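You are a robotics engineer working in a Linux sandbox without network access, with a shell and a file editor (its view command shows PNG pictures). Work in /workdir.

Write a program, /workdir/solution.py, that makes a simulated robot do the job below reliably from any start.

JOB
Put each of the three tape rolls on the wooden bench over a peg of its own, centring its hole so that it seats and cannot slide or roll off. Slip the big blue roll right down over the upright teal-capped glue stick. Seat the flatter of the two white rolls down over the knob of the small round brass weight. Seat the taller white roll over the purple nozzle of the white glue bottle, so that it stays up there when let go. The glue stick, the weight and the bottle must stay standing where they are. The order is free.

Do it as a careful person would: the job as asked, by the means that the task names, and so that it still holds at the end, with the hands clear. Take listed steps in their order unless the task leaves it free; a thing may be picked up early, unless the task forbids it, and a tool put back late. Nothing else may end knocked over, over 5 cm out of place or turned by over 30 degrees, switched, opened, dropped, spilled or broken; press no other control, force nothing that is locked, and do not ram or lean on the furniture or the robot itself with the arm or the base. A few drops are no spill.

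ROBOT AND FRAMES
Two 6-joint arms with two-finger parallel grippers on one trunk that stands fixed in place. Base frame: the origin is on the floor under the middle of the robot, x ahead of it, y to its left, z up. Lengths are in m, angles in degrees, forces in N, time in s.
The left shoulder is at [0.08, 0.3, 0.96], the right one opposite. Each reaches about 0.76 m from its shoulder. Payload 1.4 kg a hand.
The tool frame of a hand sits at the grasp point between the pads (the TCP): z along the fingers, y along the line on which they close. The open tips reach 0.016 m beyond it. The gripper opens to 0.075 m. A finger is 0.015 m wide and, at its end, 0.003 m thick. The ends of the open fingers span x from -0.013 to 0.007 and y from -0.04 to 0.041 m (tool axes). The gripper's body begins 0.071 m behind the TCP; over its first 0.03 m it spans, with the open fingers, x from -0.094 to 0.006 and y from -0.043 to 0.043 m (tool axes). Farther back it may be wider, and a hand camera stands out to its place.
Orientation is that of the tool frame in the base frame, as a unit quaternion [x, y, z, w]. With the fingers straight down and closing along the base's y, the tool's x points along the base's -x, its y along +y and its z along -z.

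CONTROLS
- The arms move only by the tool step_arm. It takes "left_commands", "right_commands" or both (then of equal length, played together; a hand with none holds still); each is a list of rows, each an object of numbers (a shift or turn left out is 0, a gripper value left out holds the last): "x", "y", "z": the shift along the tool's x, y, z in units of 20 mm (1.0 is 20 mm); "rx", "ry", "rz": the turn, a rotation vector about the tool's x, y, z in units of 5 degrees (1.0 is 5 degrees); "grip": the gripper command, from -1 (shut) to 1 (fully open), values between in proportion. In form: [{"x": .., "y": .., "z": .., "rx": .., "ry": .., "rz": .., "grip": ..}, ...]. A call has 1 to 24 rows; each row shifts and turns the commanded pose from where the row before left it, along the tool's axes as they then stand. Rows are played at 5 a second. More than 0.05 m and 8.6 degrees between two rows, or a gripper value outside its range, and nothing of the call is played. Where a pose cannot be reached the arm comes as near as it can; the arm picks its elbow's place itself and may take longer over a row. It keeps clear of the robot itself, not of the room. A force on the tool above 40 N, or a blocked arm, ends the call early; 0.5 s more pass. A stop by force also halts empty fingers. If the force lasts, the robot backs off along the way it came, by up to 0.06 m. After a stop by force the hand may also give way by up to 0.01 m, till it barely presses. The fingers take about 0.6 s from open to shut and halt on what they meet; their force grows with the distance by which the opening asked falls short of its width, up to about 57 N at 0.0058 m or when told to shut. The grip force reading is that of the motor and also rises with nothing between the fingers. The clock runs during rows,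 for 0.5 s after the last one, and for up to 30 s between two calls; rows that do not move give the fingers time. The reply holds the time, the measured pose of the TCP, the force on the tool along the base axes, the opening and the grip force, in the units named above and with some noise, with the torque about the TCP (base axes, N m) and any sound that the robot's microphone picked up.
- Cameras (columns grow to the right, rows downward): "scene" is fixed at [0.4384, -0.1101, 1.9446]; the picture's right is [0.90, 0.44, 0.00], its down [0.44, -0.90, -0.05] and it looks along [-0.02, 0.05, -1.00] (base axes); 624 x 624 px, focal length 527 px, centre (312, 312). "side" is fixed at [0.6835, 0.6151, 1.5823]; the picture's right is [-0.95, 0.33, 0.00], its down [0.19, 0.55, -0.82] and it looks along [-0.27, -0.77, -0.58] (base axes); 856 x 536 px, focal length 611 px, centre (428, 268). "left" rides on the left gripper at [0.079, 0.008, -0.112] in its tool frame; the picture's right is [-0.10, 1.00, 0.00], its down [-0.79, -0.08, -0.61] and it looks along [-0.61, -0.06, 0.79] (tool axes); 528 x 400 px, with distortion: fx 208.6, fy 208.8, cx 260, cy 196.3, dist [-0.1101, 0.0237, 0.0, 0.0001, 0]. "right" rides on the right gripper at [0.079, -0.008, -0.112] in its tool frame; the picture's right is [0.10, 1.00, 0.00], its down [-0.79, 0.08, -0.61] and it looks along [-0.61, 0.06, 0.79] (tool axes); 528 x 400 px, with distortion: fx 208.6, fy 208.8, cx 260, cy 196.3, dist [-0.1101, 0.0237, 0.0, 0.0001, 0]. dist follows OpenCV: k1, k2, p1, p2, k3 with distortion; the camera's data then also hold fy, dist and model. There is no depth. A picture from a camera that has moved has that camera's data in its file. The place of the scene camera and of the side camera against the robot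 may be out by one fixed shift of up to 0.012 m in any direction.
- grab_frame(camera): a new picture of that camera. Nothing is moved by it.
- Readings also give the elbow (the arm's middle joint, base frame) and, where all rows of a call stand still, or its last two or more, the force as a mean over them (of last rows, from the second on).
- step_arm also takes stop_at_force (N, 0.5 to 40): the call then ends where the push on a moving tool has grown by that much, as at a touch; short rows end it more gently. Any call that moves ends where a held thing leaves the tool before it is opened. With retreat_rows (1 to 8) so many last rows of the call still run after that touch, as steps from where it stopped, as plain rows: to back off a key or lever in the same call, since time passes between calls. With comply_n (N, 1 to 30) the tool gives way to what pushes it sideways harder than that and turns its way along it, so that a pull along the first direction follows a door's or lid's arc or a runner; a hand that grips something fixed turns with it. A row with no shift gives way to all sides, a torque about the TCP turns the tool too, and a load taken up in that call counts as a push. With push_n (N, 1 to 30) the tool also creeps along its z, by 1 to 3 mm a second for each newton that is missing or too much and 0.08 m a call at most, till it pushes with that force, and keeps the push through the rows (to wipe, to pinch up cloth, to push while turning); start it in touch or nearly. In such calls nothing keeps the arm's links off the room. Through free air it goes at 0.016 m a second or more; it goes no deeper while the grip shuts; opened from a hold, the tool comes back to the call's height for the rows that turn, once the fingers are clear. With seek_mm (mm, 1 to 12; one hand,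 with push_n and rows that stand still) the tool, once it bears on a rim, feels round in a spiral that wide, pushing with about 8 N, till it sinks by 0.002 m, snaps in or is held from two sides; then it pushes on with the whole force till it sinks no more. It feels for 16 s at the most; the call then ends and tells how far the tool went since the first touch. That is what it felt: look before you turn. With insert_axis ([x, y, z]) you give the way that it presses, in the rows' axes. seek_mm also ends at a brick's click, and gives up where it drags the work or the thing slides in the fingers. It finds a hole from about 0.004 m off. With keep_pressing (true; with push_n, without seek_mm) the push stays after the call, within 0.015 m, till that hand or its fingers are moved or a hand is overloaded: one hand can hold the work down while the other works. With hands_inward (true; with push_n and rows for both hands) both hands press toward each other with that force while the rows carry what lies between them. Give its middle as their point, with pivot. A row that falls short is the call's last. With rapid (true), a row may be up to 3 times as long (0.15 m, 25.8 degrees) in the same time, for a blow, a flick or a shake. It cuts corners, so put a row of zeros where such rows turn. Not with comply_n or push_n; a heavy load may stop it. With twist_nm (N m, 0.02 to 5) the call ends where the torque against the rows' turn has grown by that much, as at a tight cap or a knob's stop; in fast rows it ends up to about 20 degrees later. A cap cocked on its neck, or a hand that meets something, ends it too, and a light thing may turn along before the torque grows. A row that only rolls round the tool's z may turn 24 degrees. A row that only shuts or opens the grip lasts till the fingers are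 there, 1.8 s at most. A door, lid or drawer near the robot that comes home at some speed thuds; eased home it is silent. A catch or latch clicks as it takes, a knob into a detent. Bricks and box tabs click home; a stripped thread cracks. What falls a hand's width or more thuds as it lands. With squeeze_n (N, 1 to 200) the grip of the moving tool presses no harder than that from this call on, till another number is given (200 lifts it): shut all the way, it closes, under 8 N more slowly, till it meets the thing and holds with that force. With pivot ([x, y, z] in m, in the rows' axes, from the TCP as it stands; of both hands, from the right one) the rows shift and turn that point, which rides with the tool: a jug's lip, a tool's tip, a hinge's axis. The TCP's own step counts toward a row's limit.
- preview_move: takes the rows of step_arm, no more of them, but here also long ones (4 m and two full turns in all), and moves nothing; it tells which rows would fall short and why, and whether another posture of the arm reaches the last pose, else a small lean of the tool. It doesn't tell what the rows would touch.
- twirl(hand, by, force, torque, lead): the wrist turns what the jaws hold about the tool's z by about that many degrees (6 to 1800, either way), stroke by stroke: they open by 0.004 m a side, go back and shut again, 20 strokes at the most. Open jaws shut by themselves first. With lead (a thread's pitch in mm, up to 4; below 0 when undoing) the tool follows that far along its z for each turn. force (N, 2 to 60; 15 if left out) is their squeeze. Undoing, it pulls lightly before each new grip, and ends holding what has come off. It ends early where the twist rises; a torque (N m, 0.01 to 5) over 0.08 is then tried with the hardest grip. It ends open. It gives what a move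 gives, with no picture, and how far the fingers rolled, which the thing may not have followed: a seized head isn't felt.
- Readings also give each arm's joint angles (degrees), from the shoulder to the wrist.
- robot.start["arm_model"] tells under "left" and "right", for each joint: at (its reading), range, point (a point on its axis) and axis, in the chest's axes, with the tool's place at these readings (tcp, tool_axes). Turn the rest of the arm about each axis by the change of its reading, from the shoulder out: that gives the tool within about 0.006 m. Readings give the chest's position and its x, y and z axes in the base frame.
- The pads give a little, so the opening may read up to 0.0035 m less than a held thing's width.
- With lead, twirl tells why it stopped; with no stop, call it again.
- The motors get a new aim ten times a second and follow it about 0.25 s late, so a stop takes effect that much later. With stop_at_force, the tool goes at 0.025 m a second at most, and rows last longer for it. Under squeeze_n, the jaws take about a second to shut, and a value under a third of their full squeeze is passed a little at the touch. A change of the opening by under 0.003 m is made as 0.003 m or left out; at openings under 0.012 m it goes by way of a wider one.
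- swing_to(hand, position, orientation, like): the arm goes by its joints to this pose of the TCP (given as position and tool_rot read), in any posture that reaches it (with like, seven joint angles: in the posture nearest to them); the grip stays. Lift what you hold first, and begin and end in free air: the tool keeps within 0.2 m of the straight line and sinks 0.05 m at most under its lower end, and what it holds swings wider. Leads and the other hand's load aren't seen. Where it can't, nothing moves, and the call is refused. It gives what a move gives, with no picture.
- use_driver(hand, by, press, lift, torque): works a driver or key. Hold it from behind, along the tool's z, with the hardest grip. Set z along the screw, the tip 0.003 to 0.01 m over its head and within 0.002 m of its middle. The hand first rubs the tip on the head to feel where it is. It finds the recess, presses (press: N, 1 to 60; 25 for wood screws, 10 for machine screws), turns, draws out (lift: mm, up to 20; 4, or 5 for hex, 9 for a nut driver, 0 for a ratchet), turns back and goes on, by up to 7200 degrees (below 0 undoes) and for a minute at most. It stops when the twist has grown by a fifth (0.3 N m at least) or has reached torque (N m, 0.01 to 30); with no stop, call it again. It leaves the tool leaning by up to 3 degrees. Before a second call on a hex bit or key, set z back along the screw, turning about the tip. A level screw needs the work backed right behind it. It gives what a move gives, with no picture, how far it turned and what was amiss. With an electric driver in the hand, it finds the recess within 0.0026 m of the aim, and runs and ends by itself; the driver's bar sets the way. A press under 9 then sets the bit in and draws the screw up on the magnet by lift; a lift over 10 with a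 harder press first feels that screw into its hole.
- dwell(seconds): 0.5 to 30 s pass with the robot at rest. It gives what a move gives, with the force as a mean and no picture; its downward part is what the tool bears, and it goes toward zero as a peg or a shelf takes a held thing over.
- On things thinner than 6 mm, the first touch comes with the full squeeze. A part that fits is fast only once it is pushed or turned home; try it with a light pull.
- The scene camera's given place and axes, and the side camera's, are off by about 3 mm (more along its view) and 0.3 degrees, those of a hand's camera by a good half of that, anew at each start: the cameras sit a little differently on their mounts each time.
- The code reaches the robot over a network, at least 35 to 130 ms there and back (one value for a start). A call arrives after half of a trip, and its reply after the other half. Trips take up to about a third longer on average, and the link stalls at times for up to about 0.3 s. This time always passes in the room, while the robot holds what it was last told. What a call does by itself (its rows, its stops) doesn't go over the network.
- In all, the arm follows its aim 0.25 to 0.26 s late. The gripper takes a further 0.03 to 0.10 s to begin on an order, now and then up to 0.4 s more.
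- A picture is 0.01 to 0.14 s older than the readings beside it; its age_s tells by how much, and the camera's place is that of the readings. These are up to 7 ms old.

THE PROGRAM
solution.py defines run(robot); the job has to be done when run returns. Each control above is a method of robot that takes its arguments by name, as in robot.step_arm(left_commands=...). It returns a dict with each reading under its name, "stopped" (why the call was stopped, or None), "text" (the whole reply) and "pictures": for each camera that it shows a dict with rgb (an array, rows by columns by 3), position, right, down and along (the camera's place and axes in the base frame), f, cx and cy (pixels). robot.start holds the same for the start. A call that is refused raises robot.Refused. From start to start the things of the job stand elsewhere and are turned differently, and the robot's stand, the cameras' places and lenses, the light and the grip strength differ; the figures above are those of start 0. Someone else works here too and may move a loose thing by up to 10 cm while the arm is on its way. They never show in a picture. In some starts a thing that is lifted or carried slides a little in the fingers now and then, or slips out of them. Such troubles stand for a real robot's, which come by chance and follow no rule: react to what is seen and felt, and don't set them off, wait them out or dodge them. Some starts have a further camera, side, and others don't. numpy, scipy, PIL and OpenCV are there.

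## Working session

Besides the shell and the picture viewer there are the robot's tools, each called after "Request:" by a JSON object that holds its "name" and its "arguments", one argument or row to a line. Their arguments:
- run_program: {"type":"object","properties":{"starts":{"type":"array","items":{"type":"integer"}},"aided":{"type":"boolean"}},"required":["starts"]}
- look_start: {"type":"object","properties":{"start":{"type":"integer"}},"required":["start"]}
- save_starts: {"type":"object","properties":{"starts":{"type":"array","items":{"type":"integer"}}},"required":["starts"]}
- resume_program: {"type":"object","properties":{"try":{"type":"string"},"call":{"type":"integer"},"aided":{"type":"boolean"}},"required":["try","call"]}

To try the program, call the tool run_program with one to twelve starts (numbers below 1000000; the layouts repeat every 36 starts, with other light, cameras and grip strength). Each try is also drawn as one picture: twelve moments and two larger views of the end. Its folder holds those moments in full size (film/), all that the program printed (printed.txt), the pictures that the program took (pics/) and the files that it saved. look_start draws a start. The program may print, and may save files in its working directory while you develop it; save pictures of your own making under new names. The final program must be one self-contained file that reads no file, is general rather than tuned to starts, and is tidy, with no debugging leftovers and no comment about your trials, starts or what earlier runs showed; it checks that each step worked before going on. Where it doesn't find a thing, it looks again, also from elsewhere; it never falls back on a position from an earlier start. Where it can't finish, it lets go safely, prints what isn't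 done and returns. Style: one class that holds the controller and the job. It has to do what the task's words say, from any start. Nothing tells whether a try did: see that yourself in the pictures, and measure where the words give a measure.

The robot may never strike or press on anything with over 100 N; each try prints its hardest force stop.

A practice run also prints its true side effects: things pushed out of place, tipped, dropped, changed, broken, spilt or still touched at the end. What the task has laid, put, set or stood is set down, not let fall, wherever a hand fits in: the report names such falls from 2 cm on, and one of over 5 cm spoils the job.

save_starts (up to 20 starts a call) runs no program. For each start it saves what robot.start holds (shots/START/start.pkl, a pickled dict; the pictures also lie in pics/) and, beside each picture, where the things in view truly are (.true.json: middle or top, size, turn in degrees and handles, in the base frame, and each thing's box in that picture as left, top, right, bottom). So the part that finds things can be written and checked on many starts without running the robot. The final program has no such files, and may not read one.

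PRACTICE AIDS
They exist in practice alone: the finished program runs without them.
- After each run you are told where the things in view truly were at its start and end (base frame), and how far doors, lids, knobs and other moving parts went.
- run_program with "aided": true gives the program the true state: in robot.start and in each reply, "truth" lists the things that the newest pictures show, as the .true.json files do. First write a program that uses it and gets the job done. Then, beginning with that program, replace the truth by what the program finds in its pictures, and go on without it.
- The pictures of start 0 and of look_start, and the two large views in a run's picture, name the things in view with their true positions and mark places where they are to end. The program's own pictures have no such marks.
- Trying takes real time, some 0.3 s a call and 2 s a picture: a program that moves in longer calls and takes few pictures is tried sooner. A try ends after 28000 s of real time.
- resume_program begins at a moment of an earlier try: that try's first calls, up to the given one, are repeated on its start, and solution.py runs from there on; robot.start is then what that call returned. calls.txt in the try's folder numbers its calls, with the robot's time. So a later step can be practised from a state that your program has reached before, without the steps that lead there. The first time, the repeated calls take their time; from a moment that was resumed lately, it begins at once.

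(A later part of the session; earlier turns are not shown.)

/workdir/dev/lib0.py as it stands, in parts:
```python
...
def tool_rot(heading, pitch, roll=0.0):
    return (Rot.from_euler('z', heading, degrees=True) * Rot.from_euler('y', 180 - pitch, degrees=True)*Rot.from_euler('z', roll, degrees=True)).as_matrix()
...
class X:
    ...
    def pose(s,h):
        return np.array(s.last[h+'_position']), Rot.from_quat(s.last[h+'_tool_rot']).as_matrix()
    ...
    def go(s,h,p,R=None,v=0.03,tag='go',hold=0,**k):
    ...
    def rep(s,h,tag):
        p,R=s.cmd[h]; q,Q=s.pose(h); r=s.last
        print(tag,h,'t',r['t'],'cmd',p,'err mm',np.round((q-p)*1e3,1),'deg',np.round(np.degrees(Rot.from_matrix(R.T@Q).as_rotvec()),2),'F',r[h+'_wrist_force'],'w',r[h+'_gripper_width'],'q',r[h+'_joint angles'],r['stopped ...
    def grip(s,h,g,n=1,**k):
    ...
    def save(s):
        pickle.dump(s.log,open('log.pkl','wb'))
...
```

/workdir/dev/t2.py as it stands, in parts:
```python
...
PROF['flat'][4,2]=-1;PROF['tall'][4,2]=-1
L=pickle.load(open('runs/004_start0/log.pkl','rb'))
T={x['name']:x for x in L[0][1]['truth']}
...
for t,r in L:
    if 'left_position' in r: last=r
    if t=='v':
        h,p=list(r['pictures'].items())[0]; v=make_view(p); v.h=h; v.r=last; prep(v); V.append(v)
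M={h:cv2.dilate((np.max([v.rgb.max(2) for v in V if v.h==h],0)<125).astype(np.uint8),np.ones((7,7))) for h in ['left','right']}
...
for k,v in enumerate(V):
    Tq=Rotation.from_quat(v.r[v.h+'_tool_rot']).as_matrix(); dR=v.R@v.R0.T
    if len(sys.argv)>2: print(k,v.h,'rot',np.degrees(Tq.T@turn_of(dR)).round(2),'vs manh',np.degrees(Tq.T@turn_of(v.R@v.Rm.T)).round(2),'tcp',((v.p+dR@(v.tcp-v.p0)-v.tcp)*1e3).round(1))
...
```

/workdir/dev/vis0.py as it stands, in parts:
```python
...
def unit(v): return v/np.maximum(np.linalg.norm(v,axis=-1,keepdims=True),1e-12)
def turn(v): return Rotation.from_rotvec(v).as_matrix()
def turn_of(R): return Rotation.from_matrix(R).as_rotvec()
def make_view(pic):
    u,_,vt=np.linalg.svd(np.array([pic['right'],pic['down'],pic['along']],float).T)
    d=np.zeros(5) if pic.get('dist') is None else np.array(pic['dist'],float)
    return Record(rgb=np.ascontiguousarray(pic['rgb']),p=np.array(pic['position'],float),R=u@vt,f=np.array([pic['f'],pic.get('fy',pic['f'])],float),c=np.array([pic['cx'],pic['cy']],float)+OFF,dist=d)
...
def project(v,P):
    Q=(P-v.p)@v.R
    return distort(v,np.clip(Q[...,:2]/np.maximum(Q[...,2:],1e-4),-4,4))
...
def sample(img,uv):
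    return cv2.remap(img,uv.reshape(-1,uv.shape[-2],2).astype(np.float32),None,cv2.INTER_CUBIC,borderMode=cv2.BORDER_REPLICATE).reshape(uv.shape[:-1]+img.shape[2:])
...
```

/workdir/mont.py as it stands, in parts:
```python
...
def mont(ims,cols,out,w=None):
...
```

View /workdir/v/a.png

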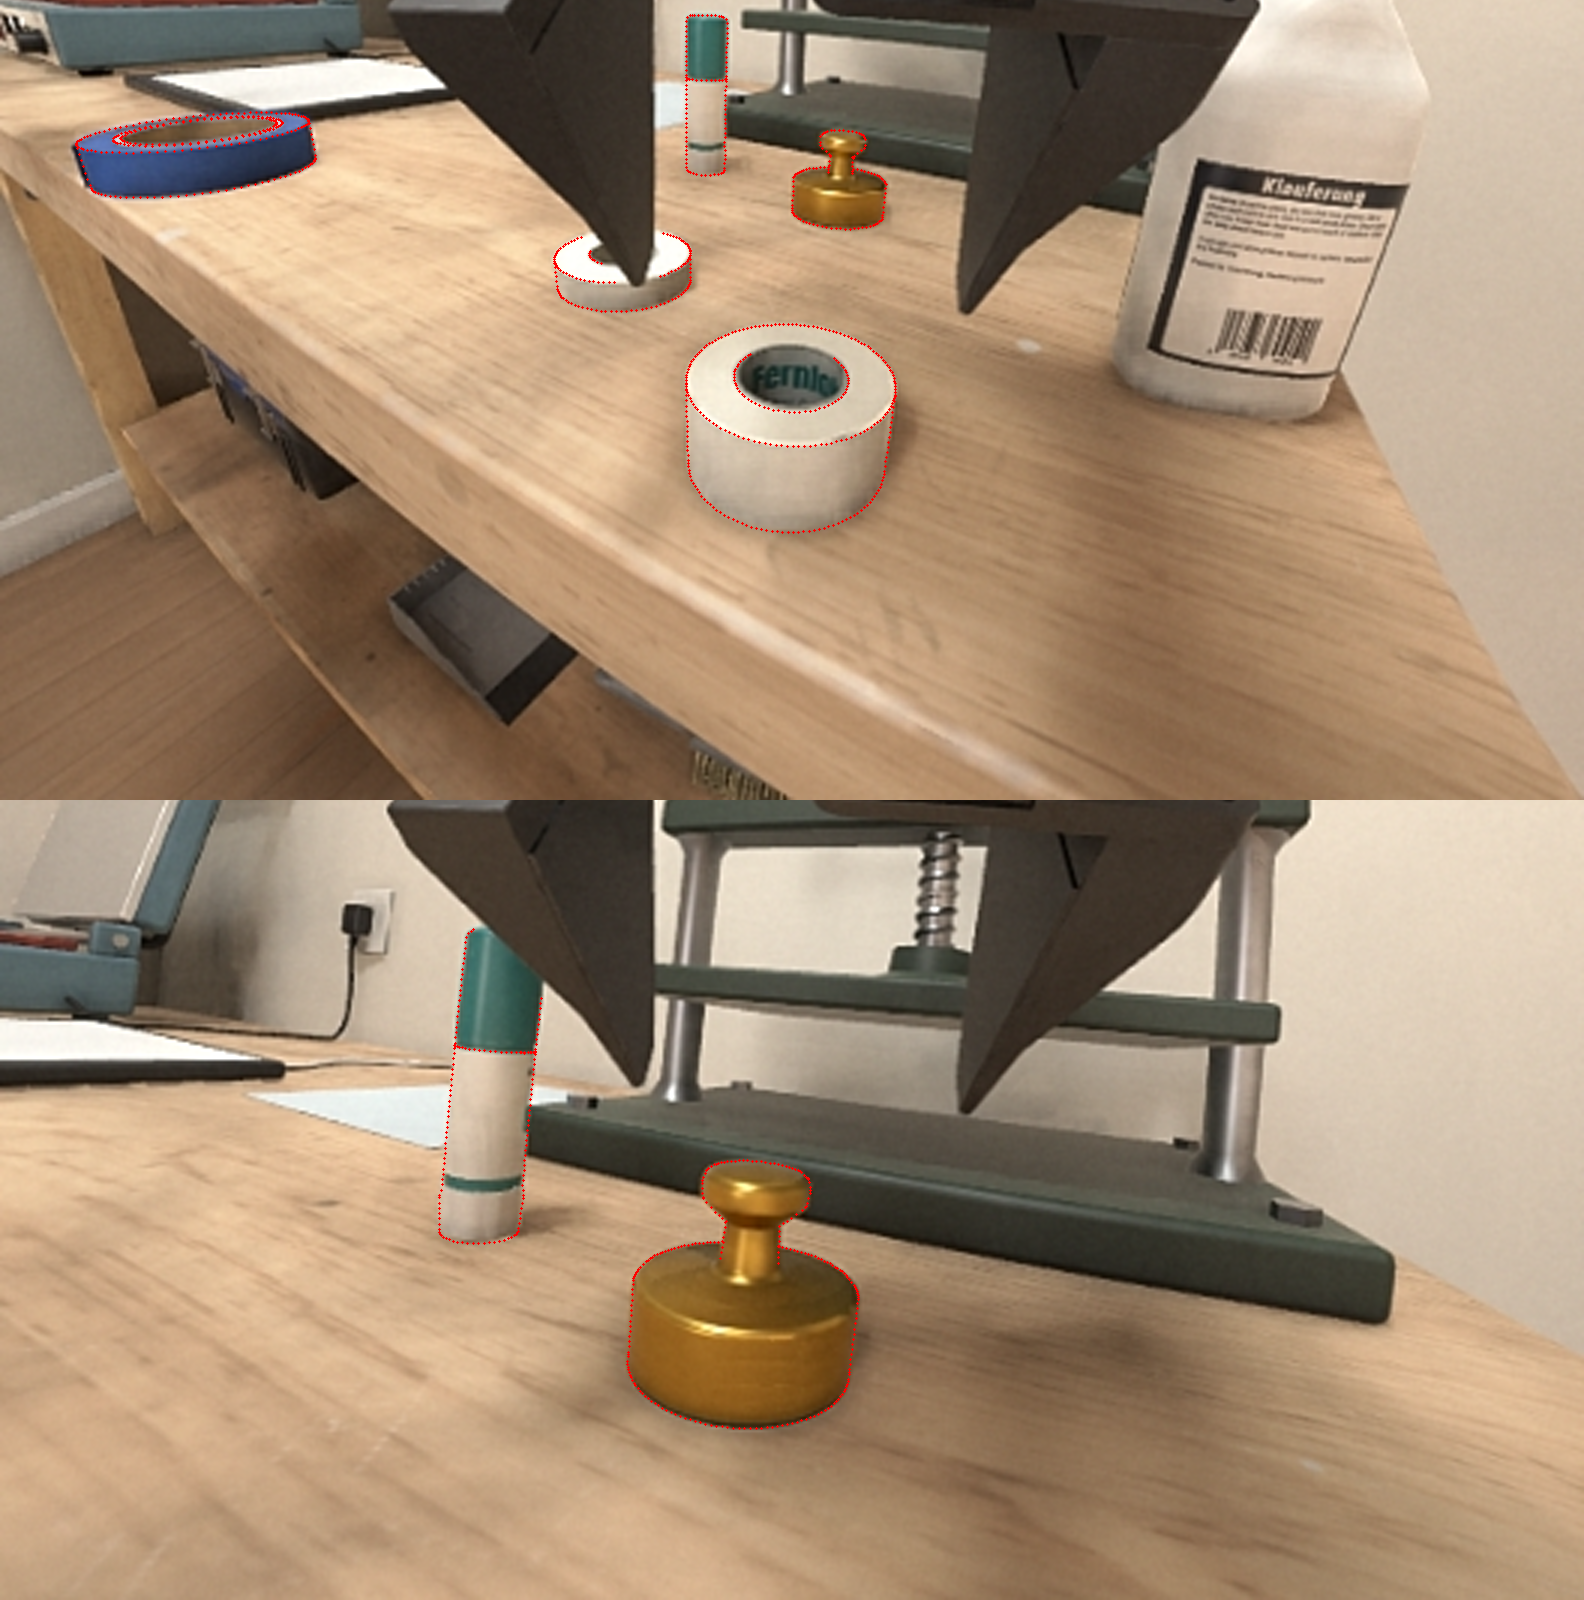

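```bash
cd /workdir; cat > dev/t3.py <<'E'
import sys; sys.path+=['dev','.']
from vis0 import *; from mont import *
L=pickle.load(open('runs/004_start0/log.pkl','rb'))
G=[];V=[]
for t,r in L:
    if 'left_position' in r: last=r
    if t in 'gv':
        h,p=list(r['pictures'].items())[0]; v=make_view(p); v.h=h; v.r=last; (G if t=='g' else V).append(v)
def rect(v,o,ex,ey,xs,ys,sc):
    X,Y=np.meshgrid(np.arange(xs[0],xs[1],1/sc),np.arange(ys[0],ys[1],1/sc))
    im=np.ascontiguousarray(sample(v.rgb,project(v,o+1e-3*(X[...,None]*ex+Y[...,None]*ey)))[...,::-1]); im=(255*(im/255.)**.6).astype(np.uint8)
    st=10 if sc>4 else 20
    for x in range(xs[0],xs[1],st): cv2.line(im,(int((x-xs[0])*sc),0),(int((x-xs[0])*sc),2000),(0,0,255) if x==0 else (0,160,0),1); cv2.putText(im,str(x),(int((x-xs[0])*sc),12),0,.45,(255,0,0),1)
    for y in range(ys[0],ys[1],st): cv2.line(im,(0,int((y-ys[0])*sc)),(2000,int((y-ys[0])*sc)),(0,0,255) if y==0 else (0,160,0),1); cv2.putText(im,str(y),(0,int((y-ys[0])*sc)),0,.45,(255,0,0),1)
    return im
if __name__=='__main__':
    ims=[]
    Ls=[v for v in G if v.h=='left']
    for v in [Ls[0],Ls[8]]:
        T=Rotation.from_quat(v.r['right_tool_rot']).as_matrix(); o=np.array(v.r['right_position']); print(T.T@(v.p-o))
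        ims.append(rect(v,o,T[:,0],T[:,2],(-160,120),(-280,40),2.3))
    v=Ls[3]; T=Rotation.from_quat(v.r['right_tool_rot']).as_matrix(); o=np.array(v.r['right_position']); print(T.T@(v.p-o))
    ims.append(cv2.resize((255*(v.rgb[::-1,::-1,::-1][130:400,130:400]/255.)**.6).astype(np.uint8),(644,644),interpolation=cv2.INTER_CUBIC))
    for v,sg in [(V[5],1),(V[24],-1)]:
        T=Rotation.from_quat(v.r[v.h+'_tool_rot']).as_matrix(); o=np.array(v.r[v.h+'_position'])
        ims.append(rect(v,o+sg*0.0375*T[:,1],T[:,0],T[:,2],(-70,30),(-80,30),6.4))
    v=Ls[0]
    ims.append(cv2.resize((255*(v.rgb[::-1,::-1,::-1][130:400,130:400]/255.)**.6).astype(np.uint8),(644,644),interpolation=cv2.INTER_CUBIC))
    mont(ims,3,'v/a.png')
E
python3 dev/t3.py
```

```text
[-0.0198  0.3581 -0.0818]
[ 0.0991  0.2902 -0.2022]
[-0.2568  0.214   0.1511]
```

View /workdir/v/a.png

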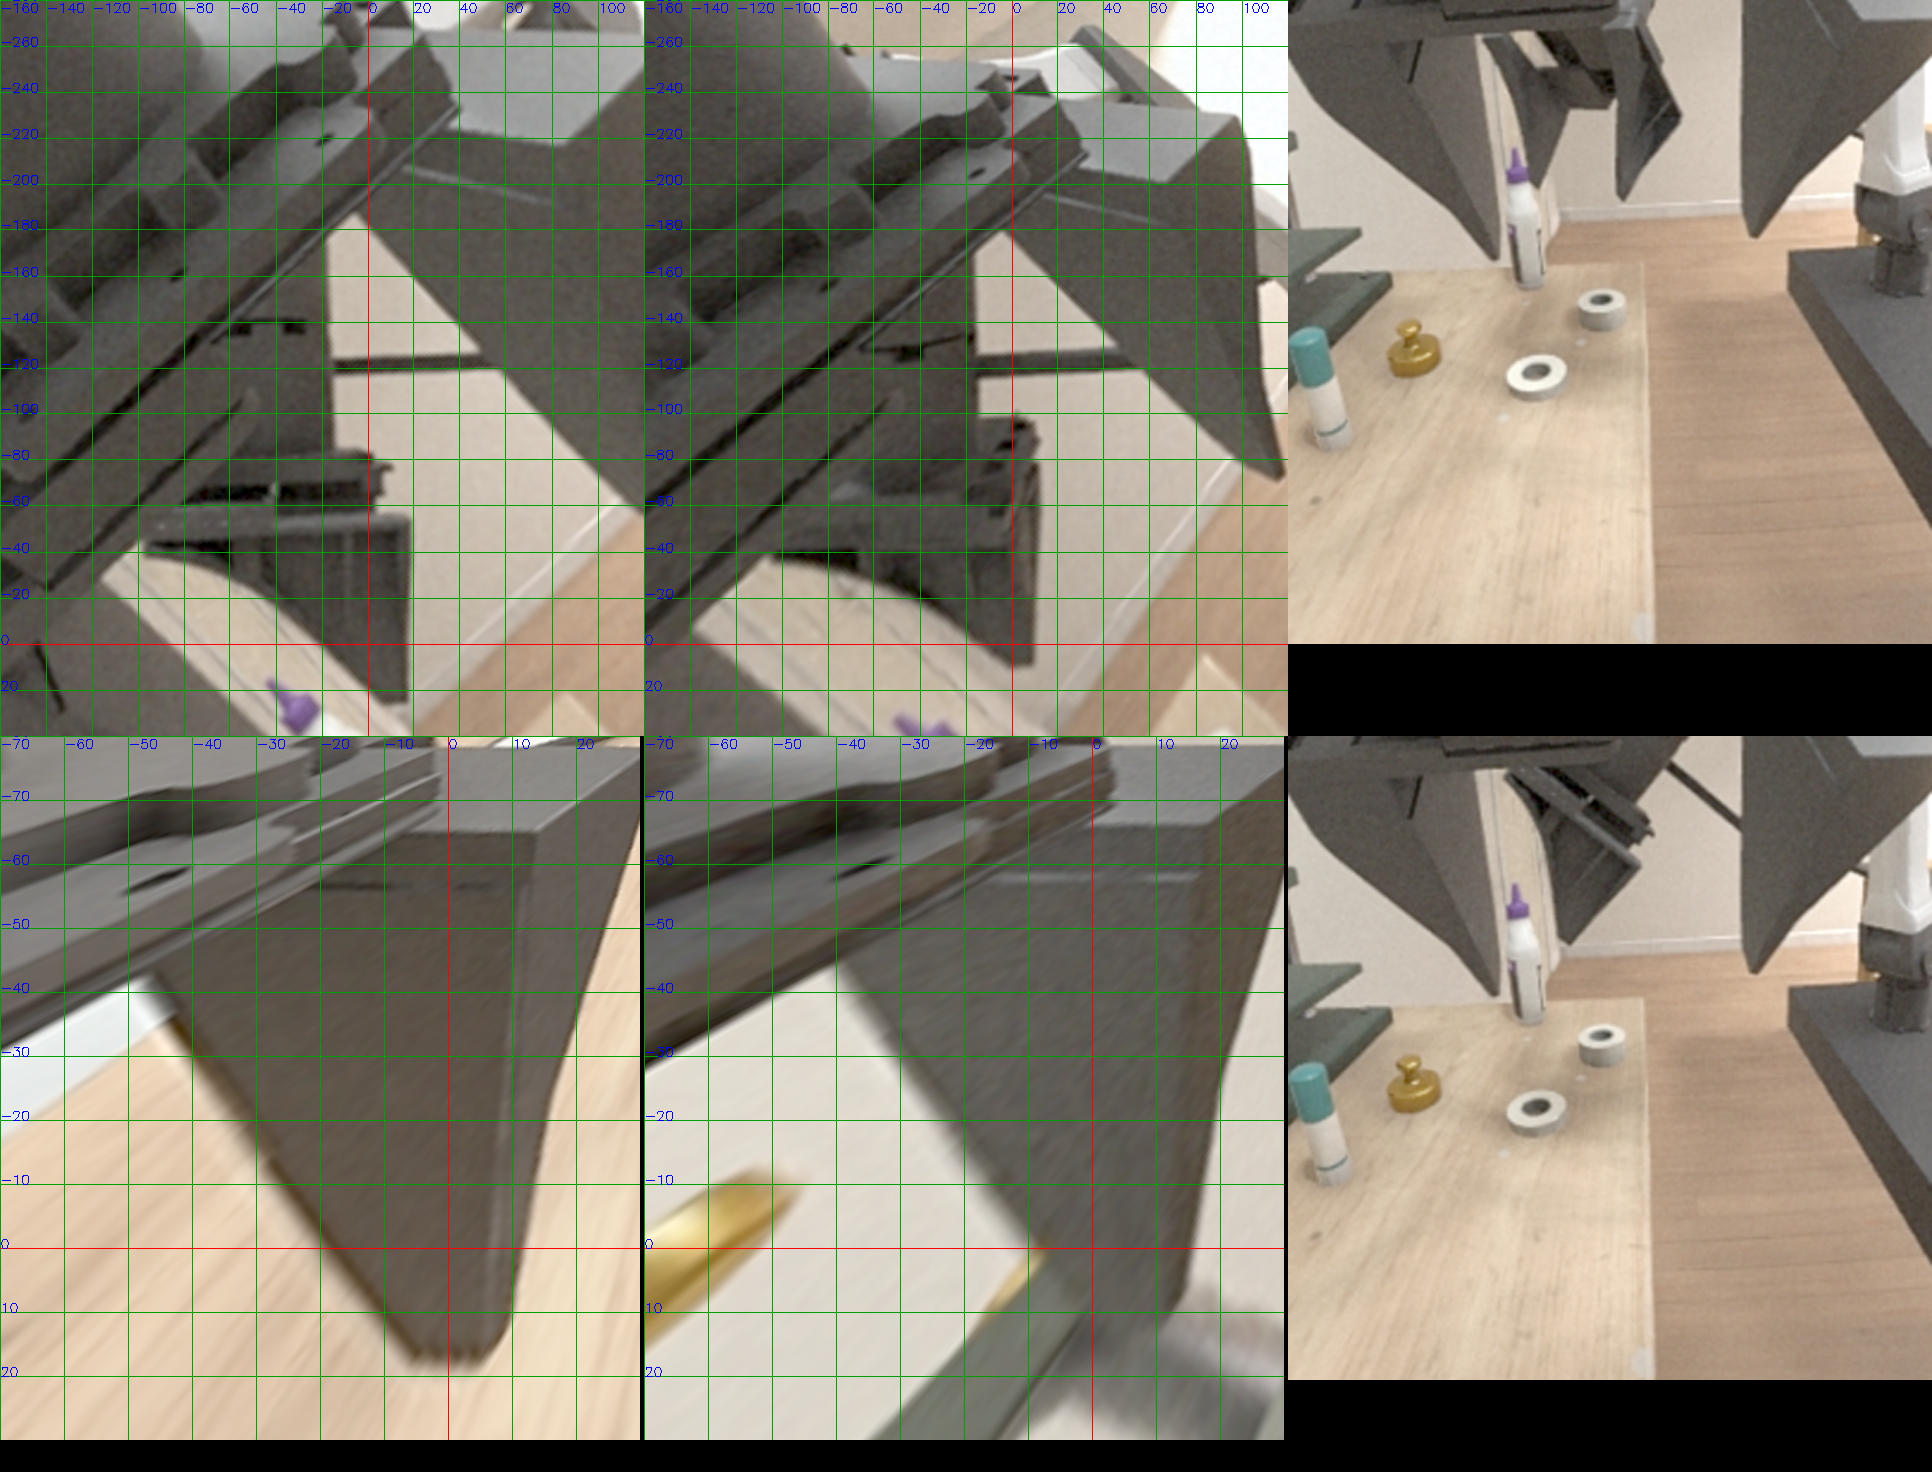

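```bash
cd /workdir; cat >> dev/t2.py <<'E'
pickle.dump([(v.h,v.p0,v.R0,v.p,v.R,{k:x for k,x in v.r.items() if k.startswith(v.h)}) for v in V],open('dev/poses4.pkl','wb'))
E
python3 dev/t2.py -0.5 >/dev/null; cat > dev/t4.py <<'E'
import sys; sys.path+=['dev','.']
from vis0 import *
from scipy.optimize import least_squares
L=pickle.load(open('runs/004_start0/log.pkl','rb')); AM=L[0][1]['arm_model']
def fk(h,q):
    m=AM[h]; p=np.array(m['tcp']); R=np.array(m['tool_axes']).T
    for j in range(6,-1,-1):
        if j==2: continue
        Q=turn(unit(np.array(m['axis'][j]))*np.radians(q[j]-m['at'][j])); o=np.array(m['point'][j]); p=o+Q@(p-o); R=Q@R
    return p+[0,0,0.96],R
D=pickle.load(open('dev/poses4.pkl','rb'))
print('fk-read',np.array([(fk(h,r[h+'_joint angles'])[0]-r[h+'_position'])*1e3 for h,_,_,_,_,r in D]).round(1).T)
for H in ['right','left']:
  DD=[d for d in D if d[0]==H]
  print('cam in tool',np.array([fk(h,r[h+'_joint angles'])[1].T@(p0-r[h+'_position'])*1e3 for h,p0,_,_,_,r in DD]).round(1).T)
  for sc in [0.01,1.5,10]:
    def res(x):
        o=[]
        for h,p0,R0,p,R,r in DD:
            q=np.array(r[h+'_joint angles']); a,A=fk(h,q); d=np.insert(x[:6],2,0.); rr=np.hypot(a[0]-.06,a[1]-(.3 if h=='left' else -.3)); d[1]+=x[12]*(rr-.5); d[4]+=x[13]*A[0,2]; b,B=fk(h,q+d)
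            pc=b+B@(A.T@(p0-a)+x[6:9]*1e-3); Rc=B@turn(np.radians(x[9:12]))@A.T@R0
            o+=[*(pc-p)*1e3/.5,*np.degrees(turn_of(Rc@R.T))/.1]
        return np.r_[o,x[:6]/3,x[6:9]/sc,x[9:12]/(sc/5),x[12:]/3]
    s=least_squares(res,np.zeros(14)); e=s.fun[:6*len(DD)].reshape(-1,6)
    print(H,sc,s.x.round(2),e.std(0)*[.5,.5,.5,.1,.1,.1])
E
python3 dev/t4.py
```

```text
fk-read [[ 0.2  0.2 -0.5 -0.   0.2 -0.1 -0.2 -0.4  0.1 -0.2  0.1 -0.5  0.3 -0.1 -0.1 -0.1  0.  -0.1 -0.2  0.2 -0.4  0.  -0.2 -0.2 -0.1  0.5]
 [-0.4  0.   0.2 -0.4 -0.1 -0.  -0.4  0.1 -0.1 -0.2 -0.2  0.4 -0.6  0.4 -0.3 -0.2  0.4  0.4 -0.4  0.1  0.   0.3 -0.2  0.2 -0.1  0.2]
 [-0.3  0.5 -0.1  0.2  0.3  0.2 -0.6 -0.5  0.3 -0.3  0.5 -0.5 -0.1 -0.5  0.6 -0.3 -0.2  0.7 -0.7  0.5 -0.3  0.7 -0.3  0.2  0.7 -0.2]]
cam in tool [[  79.2   79.2   79.5   79.4   79.1   79.3   79.4   79.4   79.2   79.3   79.1   79.5   79.4   79.3   79.1   79.3   79.2   79.    79.5]
 [  -8.5   -8.6   -8.1   -8.4   -8.2   -8.5   -8.3   -8.3   -8.2   -8.3   -8.3   -8.    -8.8   -8.    -8.5   -8.5   -8.2   -8.2   -8.4]
 [-112.2 -112.7 -112.4 -112.3 -112.5 -112.4 -112.5 -112.3 -112.2 -112.6 -112.3 -112.3 -112.3 -112.3 -112.7 -112.4 -112.2 -112.6 -112.2]]
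right 0.01 [-0.76  2.27 -2.86  3.37 -1.06 -2.26 -0.   -0.    0.    0.    0.    0.   -1.18  0.61] [1.5337 1.4029 1.9518 0.1473 0.1505 0.125 ]
right 1.5 [-0.33  1.02 -0.73  3.23 -0.89 -2.24 -5.81 -3.32  2.77  0.11 -0.18  0.29  1.86 -0.23] [0.8699 0.9858 1.9559 0.0707 0.0558 0.122 ]
right 10 [-0.23  0.91 -0.59  4.05 -0.9  -1.54 -8.19 -5.65  4.67  0.24 -1.01 -0.35  2.1  -0.28] [0.869  0.8957 1.9504 0.0754 0.055  0.1277]
cam in tool [[  79.3   79.8   79.6   79.8   79.9   80.    80.1]
 [   8.     8.2    8.4    7.7    8.2    8.3    8. ]
 [-111.3 -111.4 -111.8 -111.6 -111.9 -112.1 -111.9]]
left 0.01 [ 0.07  0.2  -0.63  0.92  1.17  0.24 -0.   -0.   -0.   -0.    0.    0.    1.16  0.6 ] [0.7028 0.4466 0.2793 0.051  0.0478 0.1314]
left 1.5 [-0.08  0.05 -0.17  0.83  1.02  0.21 -1.36 -1.02 -0.45 -0.04  0.07  0.07  1.54  0.17] [0.424  0.3104 0.321  0.0554 0.0595 0.1355]
left 10 [-0.09  0.03 -0.06  1.03  0.85  0.05 -2.16 -1.35 -0.14 -0.2  -0.13 -0.09  1.61  0.08] [0.3828 0.3129 0.3301 0.0566 0.0639 0.1357]
```

```bash
cd /workdir; sed -i 's/pc=b+B@/pc=b+x[14:17]*1e-3+B@/; s/x\[12:\]\/3\]/x[12:14]\/3,x[14:]\/20]/; s/np.zeros(14)/np.zeros(17)/' dev/t4.py; echo "    if sc==1.5: print((e[:,:3]*.5).round(1).T)" >> dev/t4.py; python3 dev/t4.py | tail -n +7
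```

```text
right 0.01 [-0.48 -0.26  0.65  2.65 -0.88 -2.04 -0.   -0.   -0.    0.   -0.    0.    1.1   0.24 11.65  1.28 -0.18] [0.3718 0.6978 0.4083 0.0995 0.0603 0.1212]
right 1.5 [-0.44 -0.31  0.46  3.24 -0.96 -2.02 -1.71 -0.12 -1.18  0.12 -0.2  -0.    1.28  0.01 11.94  1.04 -3.29] [0.2618 0.6502 0.3954 0.0813 0.0556 0.1222]
[[-0.  -0.1  0.1  0.1 -0.3 -0.  -0.   0.3  0.4  0.1 -0.2 -0.1  0.1 -0.2  0.3 -0.1 -0.  -0.7  0.5]
 [-0.4 -0.1 -0.1  0.3 -0.  -0.5  0.5 -1.  -0.6  0.9  0.4  0.7 -0.   0.2 -1.7  0.7  0.5  0.7 -0.2]
 [-0.6  0.1 -0.3  0.7 -0.1  0.4  0.5  0.1 -0.6 -0.1 -0.6  0.1  0.3  0.6 -0.7  0.2  0.1 -0.3  0.1]]
right 10 [-0.43 -0.29  0.38  3.55 -1.13 -1.41 -2.67 -0.61 -1.06  0.31 -0.42 -0.61  1.27 -0.02 12.17 -0.04 -3.98] [0.2855 0.6349 0.396  0.075  0.0554 0.1238]
cam in tool [[  79.3   79.8   79.6   79.8   79.9   80.    80.1]
 [   8.     8.2    8.4    7.7    8.2    8.3    8. ]
 [-111.3 -111.4 -111.8 -111.6 -111.9 -112.1 -111.9]]
left 0.01 [-0.06  0.15 -0.05  0.34  1.07  0.15  0.   -0.   -0.   -0.   -0.    0.    1.17  0.7   0.01 -1.22  2.33] [0.2224 0.3511 0.2851 0.0591 0.0457 0.1355]
left 1.5 [ 0.02 -0.02  0.14  0.51  1.13  0.19  0.05  0.06 -1.15 -0.   -0.12 -0.01  1.17  0.59  2.01 -1.46  1.59] [0.1786 0.3    0.211  0.0512 0.0455 0.1346]
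[[ 0.1 -0.2 -0.1  0.3  0.1 -0.3  0.1]
 [-0.1  0.1  0.   0.1 -0.5  0.6 -0.2]
 [ 0.1 -0.1 -0.1 -0.1  0.3 -0.4  0.2]]
left 10 [ 0.05 -0.08  0.04  1.02  0.93 -0.01 -1.45  2.49 -1.74 -0.23 -0.43 -0.24  1.16  0.54  1.72 -4.01 -0.6 ] [0.1279 0.2892 0.198  0.0503 0.0454 0.1338]
```

```bash
cd /workdir; cat > dev/e3.py <<'E'
J6=[0,1,3,4,5,6]
def run(robot):
    x=X(robot); AM=robot.start['arm_model']
    def fk(h,q):
        m=AM[h]; p=np.array(m['tcp']); R=Rot.from_matrix(np.array(m['tool_axes']).T).as_matrix()
        for k in range(5,-1,-1):
            j=J6[k]; a=np.array(m['axis'][j]); a/=np.linalg.norm(a)
            Q=Rot.from_rotvec(a*np.radians(q[k]-m['at'][j])).as_matrix(); o=np.array(m['point'][j]); p=o+Q@(p-o); R=Q@R
        return p+[0,0,0.96],R
    out=[]
    try:
        h='right'
        x.go(h,x.cmd[h][0]+[0,0,0.12])
        x.go(h,[0.33,-0.2,1.1],tool_rot(10,35))
        x.go(h,[0.55,-0.1,1.05],tool_rot(22,42))
        q=np.array(x.last[h+'_joint angles'])[J6]
        def step(q,tag,hold=0):
            x.go(h,*fk(h,q),hold=hold); out.append((tag,q.copy(),x.last['t'],x.last[h+'_position'],x.last[h+'_tool_rot'],x.last[h+'_joint angles'],x.last[h+'_wrist_force']))
        step(q,'0')
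        d=np.array([.1,.1,.15,.25,.25,.25])
        for sg,n in [(1,12),(0,3),(-1,22),(0,3),(1,16)]:
            for i in range(n): q=q+sg*d; step(q,'s')
        for sg in [-4,-4,-4,-4,4,4,4,4,-15,0,15,0]:
            q=q+sg*d; step(q,'b')
    finally:
        x.save(); pickle.dump((AM,out),open('out.pkl','wb'))
E
cat dev/lib0.py dev/e3.py | sed 's/^        print(tag,h/        if r["stopped"]: print(tag,h/' > solution.py
```

```text
(no output)
```

Request:
{"name": "run_program", "arguments": {
  "starts": [0,36]
}}

```text
start 0: the program ran to its end; ended at 62 s after 72 calls; force stops 0; side effects: none; picture: runs/005_start0/film.png
truly, at the start (base frame, m): masking tape middle [0.434, 0.201, 0.892], turned -97.0 degrees; glue stick middle [0.624, -0.039, 0.928], turned 58.0 degrees; narrow tape roll middle [0.475, -0.113, 0.886], turned 153.0 degrees; brass paper weight middle [0.602, -0.145, 0.902], turned 36.0 degrees; medium tape roll middle [0.424, -0.218, 0.892], turned -21.0 degrees; glue bottle middle [0.525, -0.321, 0.967], turned 108.0 degrees; light pad middle [0.61, 0.46, 0.888], turned -90.0 degrees; light pad key middle [0.52, 0.612, 0.897], slid to -0.0 (shut 0.0, open 0.002); right press bench drawer middle [0.608, 0.083, 0.741], slid to 0.0 (shut 0.0, open 0.385)
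truly, at the end (base frame, m): masking tape middle [0.434, 0.201, 0.892], turned -97.0 degrees; glue stick middle [0.624, -0.039, 0.928], turned 58.0 degrees; narrow tape roll middle [0.475, -0.113, 0.886], turned 153.0 degrees; brass paper weight middle [0.602, -0.145, 0.902], turned 36.0 degrees; medium tape roll middle [0.424, -0.218, 0.892], turned -21.0 degrees; glue bottle middle [0.525, -0.321, 0.967], turned 108.0 degrees; screw press platen middle [0.82, -0.14, 0.973], slid to 0.0 (shut 0.0, open 0.06); screw press bar middle [0.82, -0.14, 1.181], turned to 0.0 degrees (shut 0.0, open 200.0); light pad middle [0.61, 0.46, 0.888], turned -90.0 degrees; right press bench drawer middle [0.608, 0.083, 0.741], slid to 0.0 (shut 0.0, open 0.385); light pad key middle [0.52, 0.612, 0.897], slid to -0.0 (shut 0.0, open 0.002); silicone release board middle [0.8, 0.155, 0.88], turned 0.0 degrees
truly, parts that move: light pad key slides from 0 (shut) to 2 (open) mm: -0 at the start, -0 to -0 on the way, -0 at the end; right press bench drawer slides from 0 (shut) to 385 (open) mm: 0 at the start, 0 to 0 on the way, 0 at the end; screw press platen slides from 0 (shut) to 60 (open) mm: 0 at the start, 0 to 0 on the way, 0 at the end; screw press bar turns from 0 (shut) to 200 (open) degrees: 0 at the start, 0 to 0 on the way, 0 at the end

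start 36: the program ran to its end; ended at 59 s after 72 calls; force stops 0; side effects: none; picture: runs/005_start36/film.png
truly, at the start (base frame, m): masking tape middle [0.434, 0.201, 0.892], turned -97.0 degrees; glue stick middle [0.624, -0.039, 0.928], turned 58.0 degrees; narrow tape roll middle [0.475, -0.113, 0.886], turned 153.0 degrees; brass paper weight middle [0.602, -0.145, 0.902], turned 36.0 degrees; medium tape roll middle [0.424, -0.218, 0.892], turned -21.0 degrees; glue bottle middle [0.525, -0.321, 0.967], turned 108.0 degrees; light pad middle [0.61, 0.46, 0.888], turned -90.0 degrees; light pad key middle [0.52, 0.612, 0.897], slid to -0.0 (shut 0.0, open 0.002); right press bench drawer middle [0.608, 0.083, 0.741], slid to 0.0 (shut 0.0, open 0.385)
truly, at the end (base frame, m): masking tape middle [0.434, 0.201, 0.892], turned -97.0 degrees; glue stick middle [0.624, -0.039, 0.928], turned 58.0 degrees; narrow tape roll middle [0.475, -0.113, 0.886], turned 153.0 degrees; brass paper weight middle [0.602, -0.145, 0.902], turned 36.0 degrees; medium tape roll middle [0.424, -0.218, 0.892], turned -21.0 degrees; glue bottle middle [0.525, -0.321, 0.967], turned 108.0 degrees; screw press platen middle [0.82, -0.14, 0.973], slid to 0.0 (shut 0.0, open 0.06); screw press bar middle [0.82, -0.14, 1.181], turned to 0.0 degrees (shut 0.0, open 200.0); light pad middle [0.61, 0.46, 0.888], turned -90.0 degrees; right press bench drawer middle [0.608, 0.083, 0.741], slid to 0.0 (shut 0.0, open 0.385); light pad key middle [0.52, 0.612, 0.897], slid to -0.0 (shut 0.0, open 0.002); silicone release board middle [0.8, 0.155, 0.88], turned 0.0 degrees
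truly, parts that move: light pad key slides from 0 (shut) to 2 (open) mm: -0 at the start, -0 to -0 on the way, -0 at the end; right press bench drawer slides from 0 (shut) to 385 (open) mm: 0 at the start, 0 to 0 on the way, 0 at the end; screw press platen slides from 0 (shut) to 60 (open) mm: 0 at the start, 0 to 0 on the way, 0 at the end; screw press bar turns from 0 (shut) to 200 (open) degrees: 0 at the start, 0 to 0 on the way, 0 at the end
```

```bash
cd /workdir; cat > dev/t5.py <<'E'
import sys; sys.path+=['dev','.']
from vis0 import *; from mont import *
from scipy.optimize import least_squares
J6=[0,1,3,4,5,6]
ims=[]
for run in ['005_start0','005_start36']:
    AM,out=pickle.load(open(f'runs/{run}/out.pkl','rb'))
    def fk(h,q):
        m=AM[h]; p=np.array(m['tcp']); R=Rotation.from_matrix(np.array(m['tool_axes']).T).as_matrix()
        for k in range(5,-1,-1):
            j=J6[k]; Q=turn(unit(np.array(m['axis'][j]))*np.radians(q[k]-m['at'][j])); o=np.array(m['point'][j]); p=o+Q@(p-o); R=Q@R
        return p+[0,0,0.96],R
    Q=[];C=[]
    for tag,qc,t,p,rot,q,F in out:
        q=np.array(q)[J6]; R=Rotation.from_quat(rot).as_matrix()
        def res(x):
            a,A=fk('right',x); return np.r_[(a-p)/1e-4,turn_of(A@R.T)/6e-4,(x-q)/.03]
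        Q.append(least_squares(res,q).x); C.append(qc)
    Q=np.array(Q);C=np.array(C)
    for j in range(6):
        im=np.full((400,640,3),255,np.uint8); sc=[80,80,55,32,32,32][j]
        for g in np.arange(-6,6,.5): cv2.line(im,(0,int(200-g*sc)),(640,int(200-g*sc)),(220,220,220),1)
        for A,col in((C,(0,0,255)),(Q,(255,0,0))):
            pts=np.stack([np.arange(len(A))*9+5,200-(A[:,j]-C[0,j])*sc],1).astype(np.int32); cv2.polylines(im,[pts],False,col,1)
            for u in pts: cv2.circle(im,tuple(u),2,col,-1)
        ims.append(im)
mont(ims,3,'v/a.png')
E
python3 dev/t5.py
```

```text
(no output)
```

View /workdir/v/a.png

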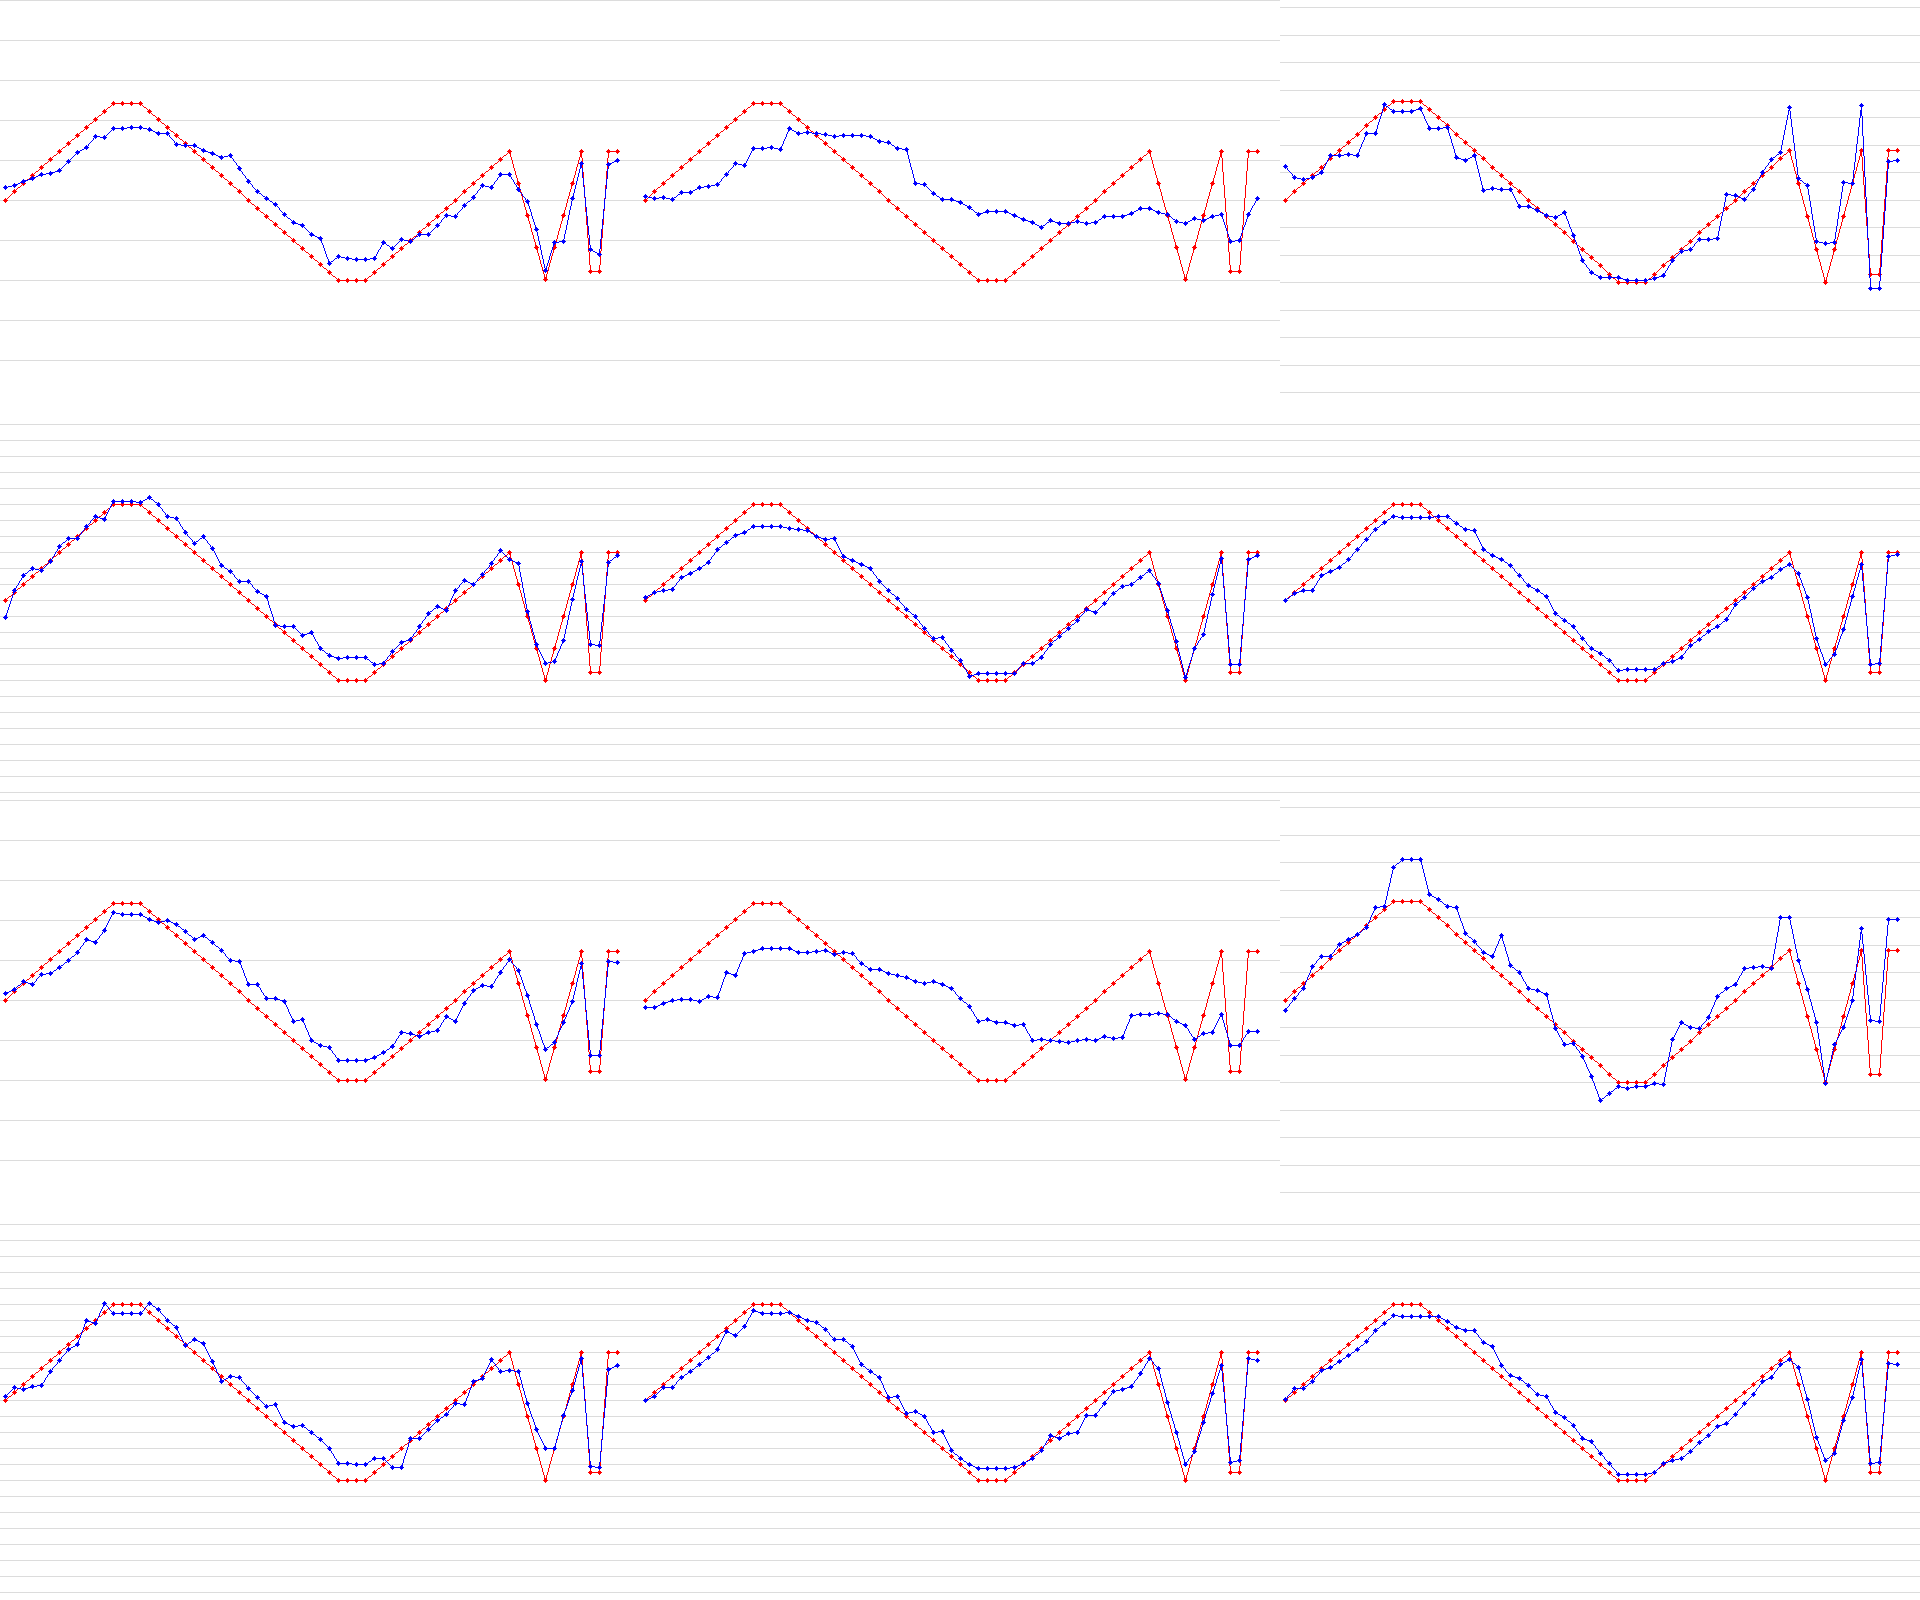

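```bash
cd /workdir; cat > dev/e4.py <<'E'
def run(robot):
    x=X(robot)
    h='right'
    x.go(h,x.cmd[h][0]+[0,0,0.12])
    x.go(h,[0.33,-0.2,1.1],tool_rot(10,35))
    Rz=Rot.from_euler('z',22,degrees=True).as_matrix()
    for d,n,k in [(0.01,1,{}),(0.1,1,{}),(0.5,1,{}),(2,1,{}),(2,4,{}),(2,10,{}),(2,24,{}),(1,24,{}),(2,1,dict(stop_at_force=35)),(6,1,{})]:
        x.go(h,[0.55,-0.1,1.09],tool_rot(22,42)); x.go(h,[0.55,-0.1,1.07],v=0.004)
        P=[x.pose(h)[0]]; t0=x.last['t']
        for i in range(14):
            x.go(h,x.cmd[h][0]-[0,0,d*1e-3],v=d*1.001e-3/n,**k); P.append(x.pose(h)[0])
        D=np.diff(P,axis=0)@Rz*1e3
        print(d,n,k,'dt',round((x.last['t']-t0)/14,2),'sd',D.std(0).round(2),'lag',((P[-1]-x.cmd[h][0])@Rz*1e3).round(1)); print(D.T.round(1))
E
cat dev/lib0.py dev/e4.py | sed 's/^        print(tag,h/        if r["stopped"]: print(tag,h/' > solution.py
```

```text
(no output)
```

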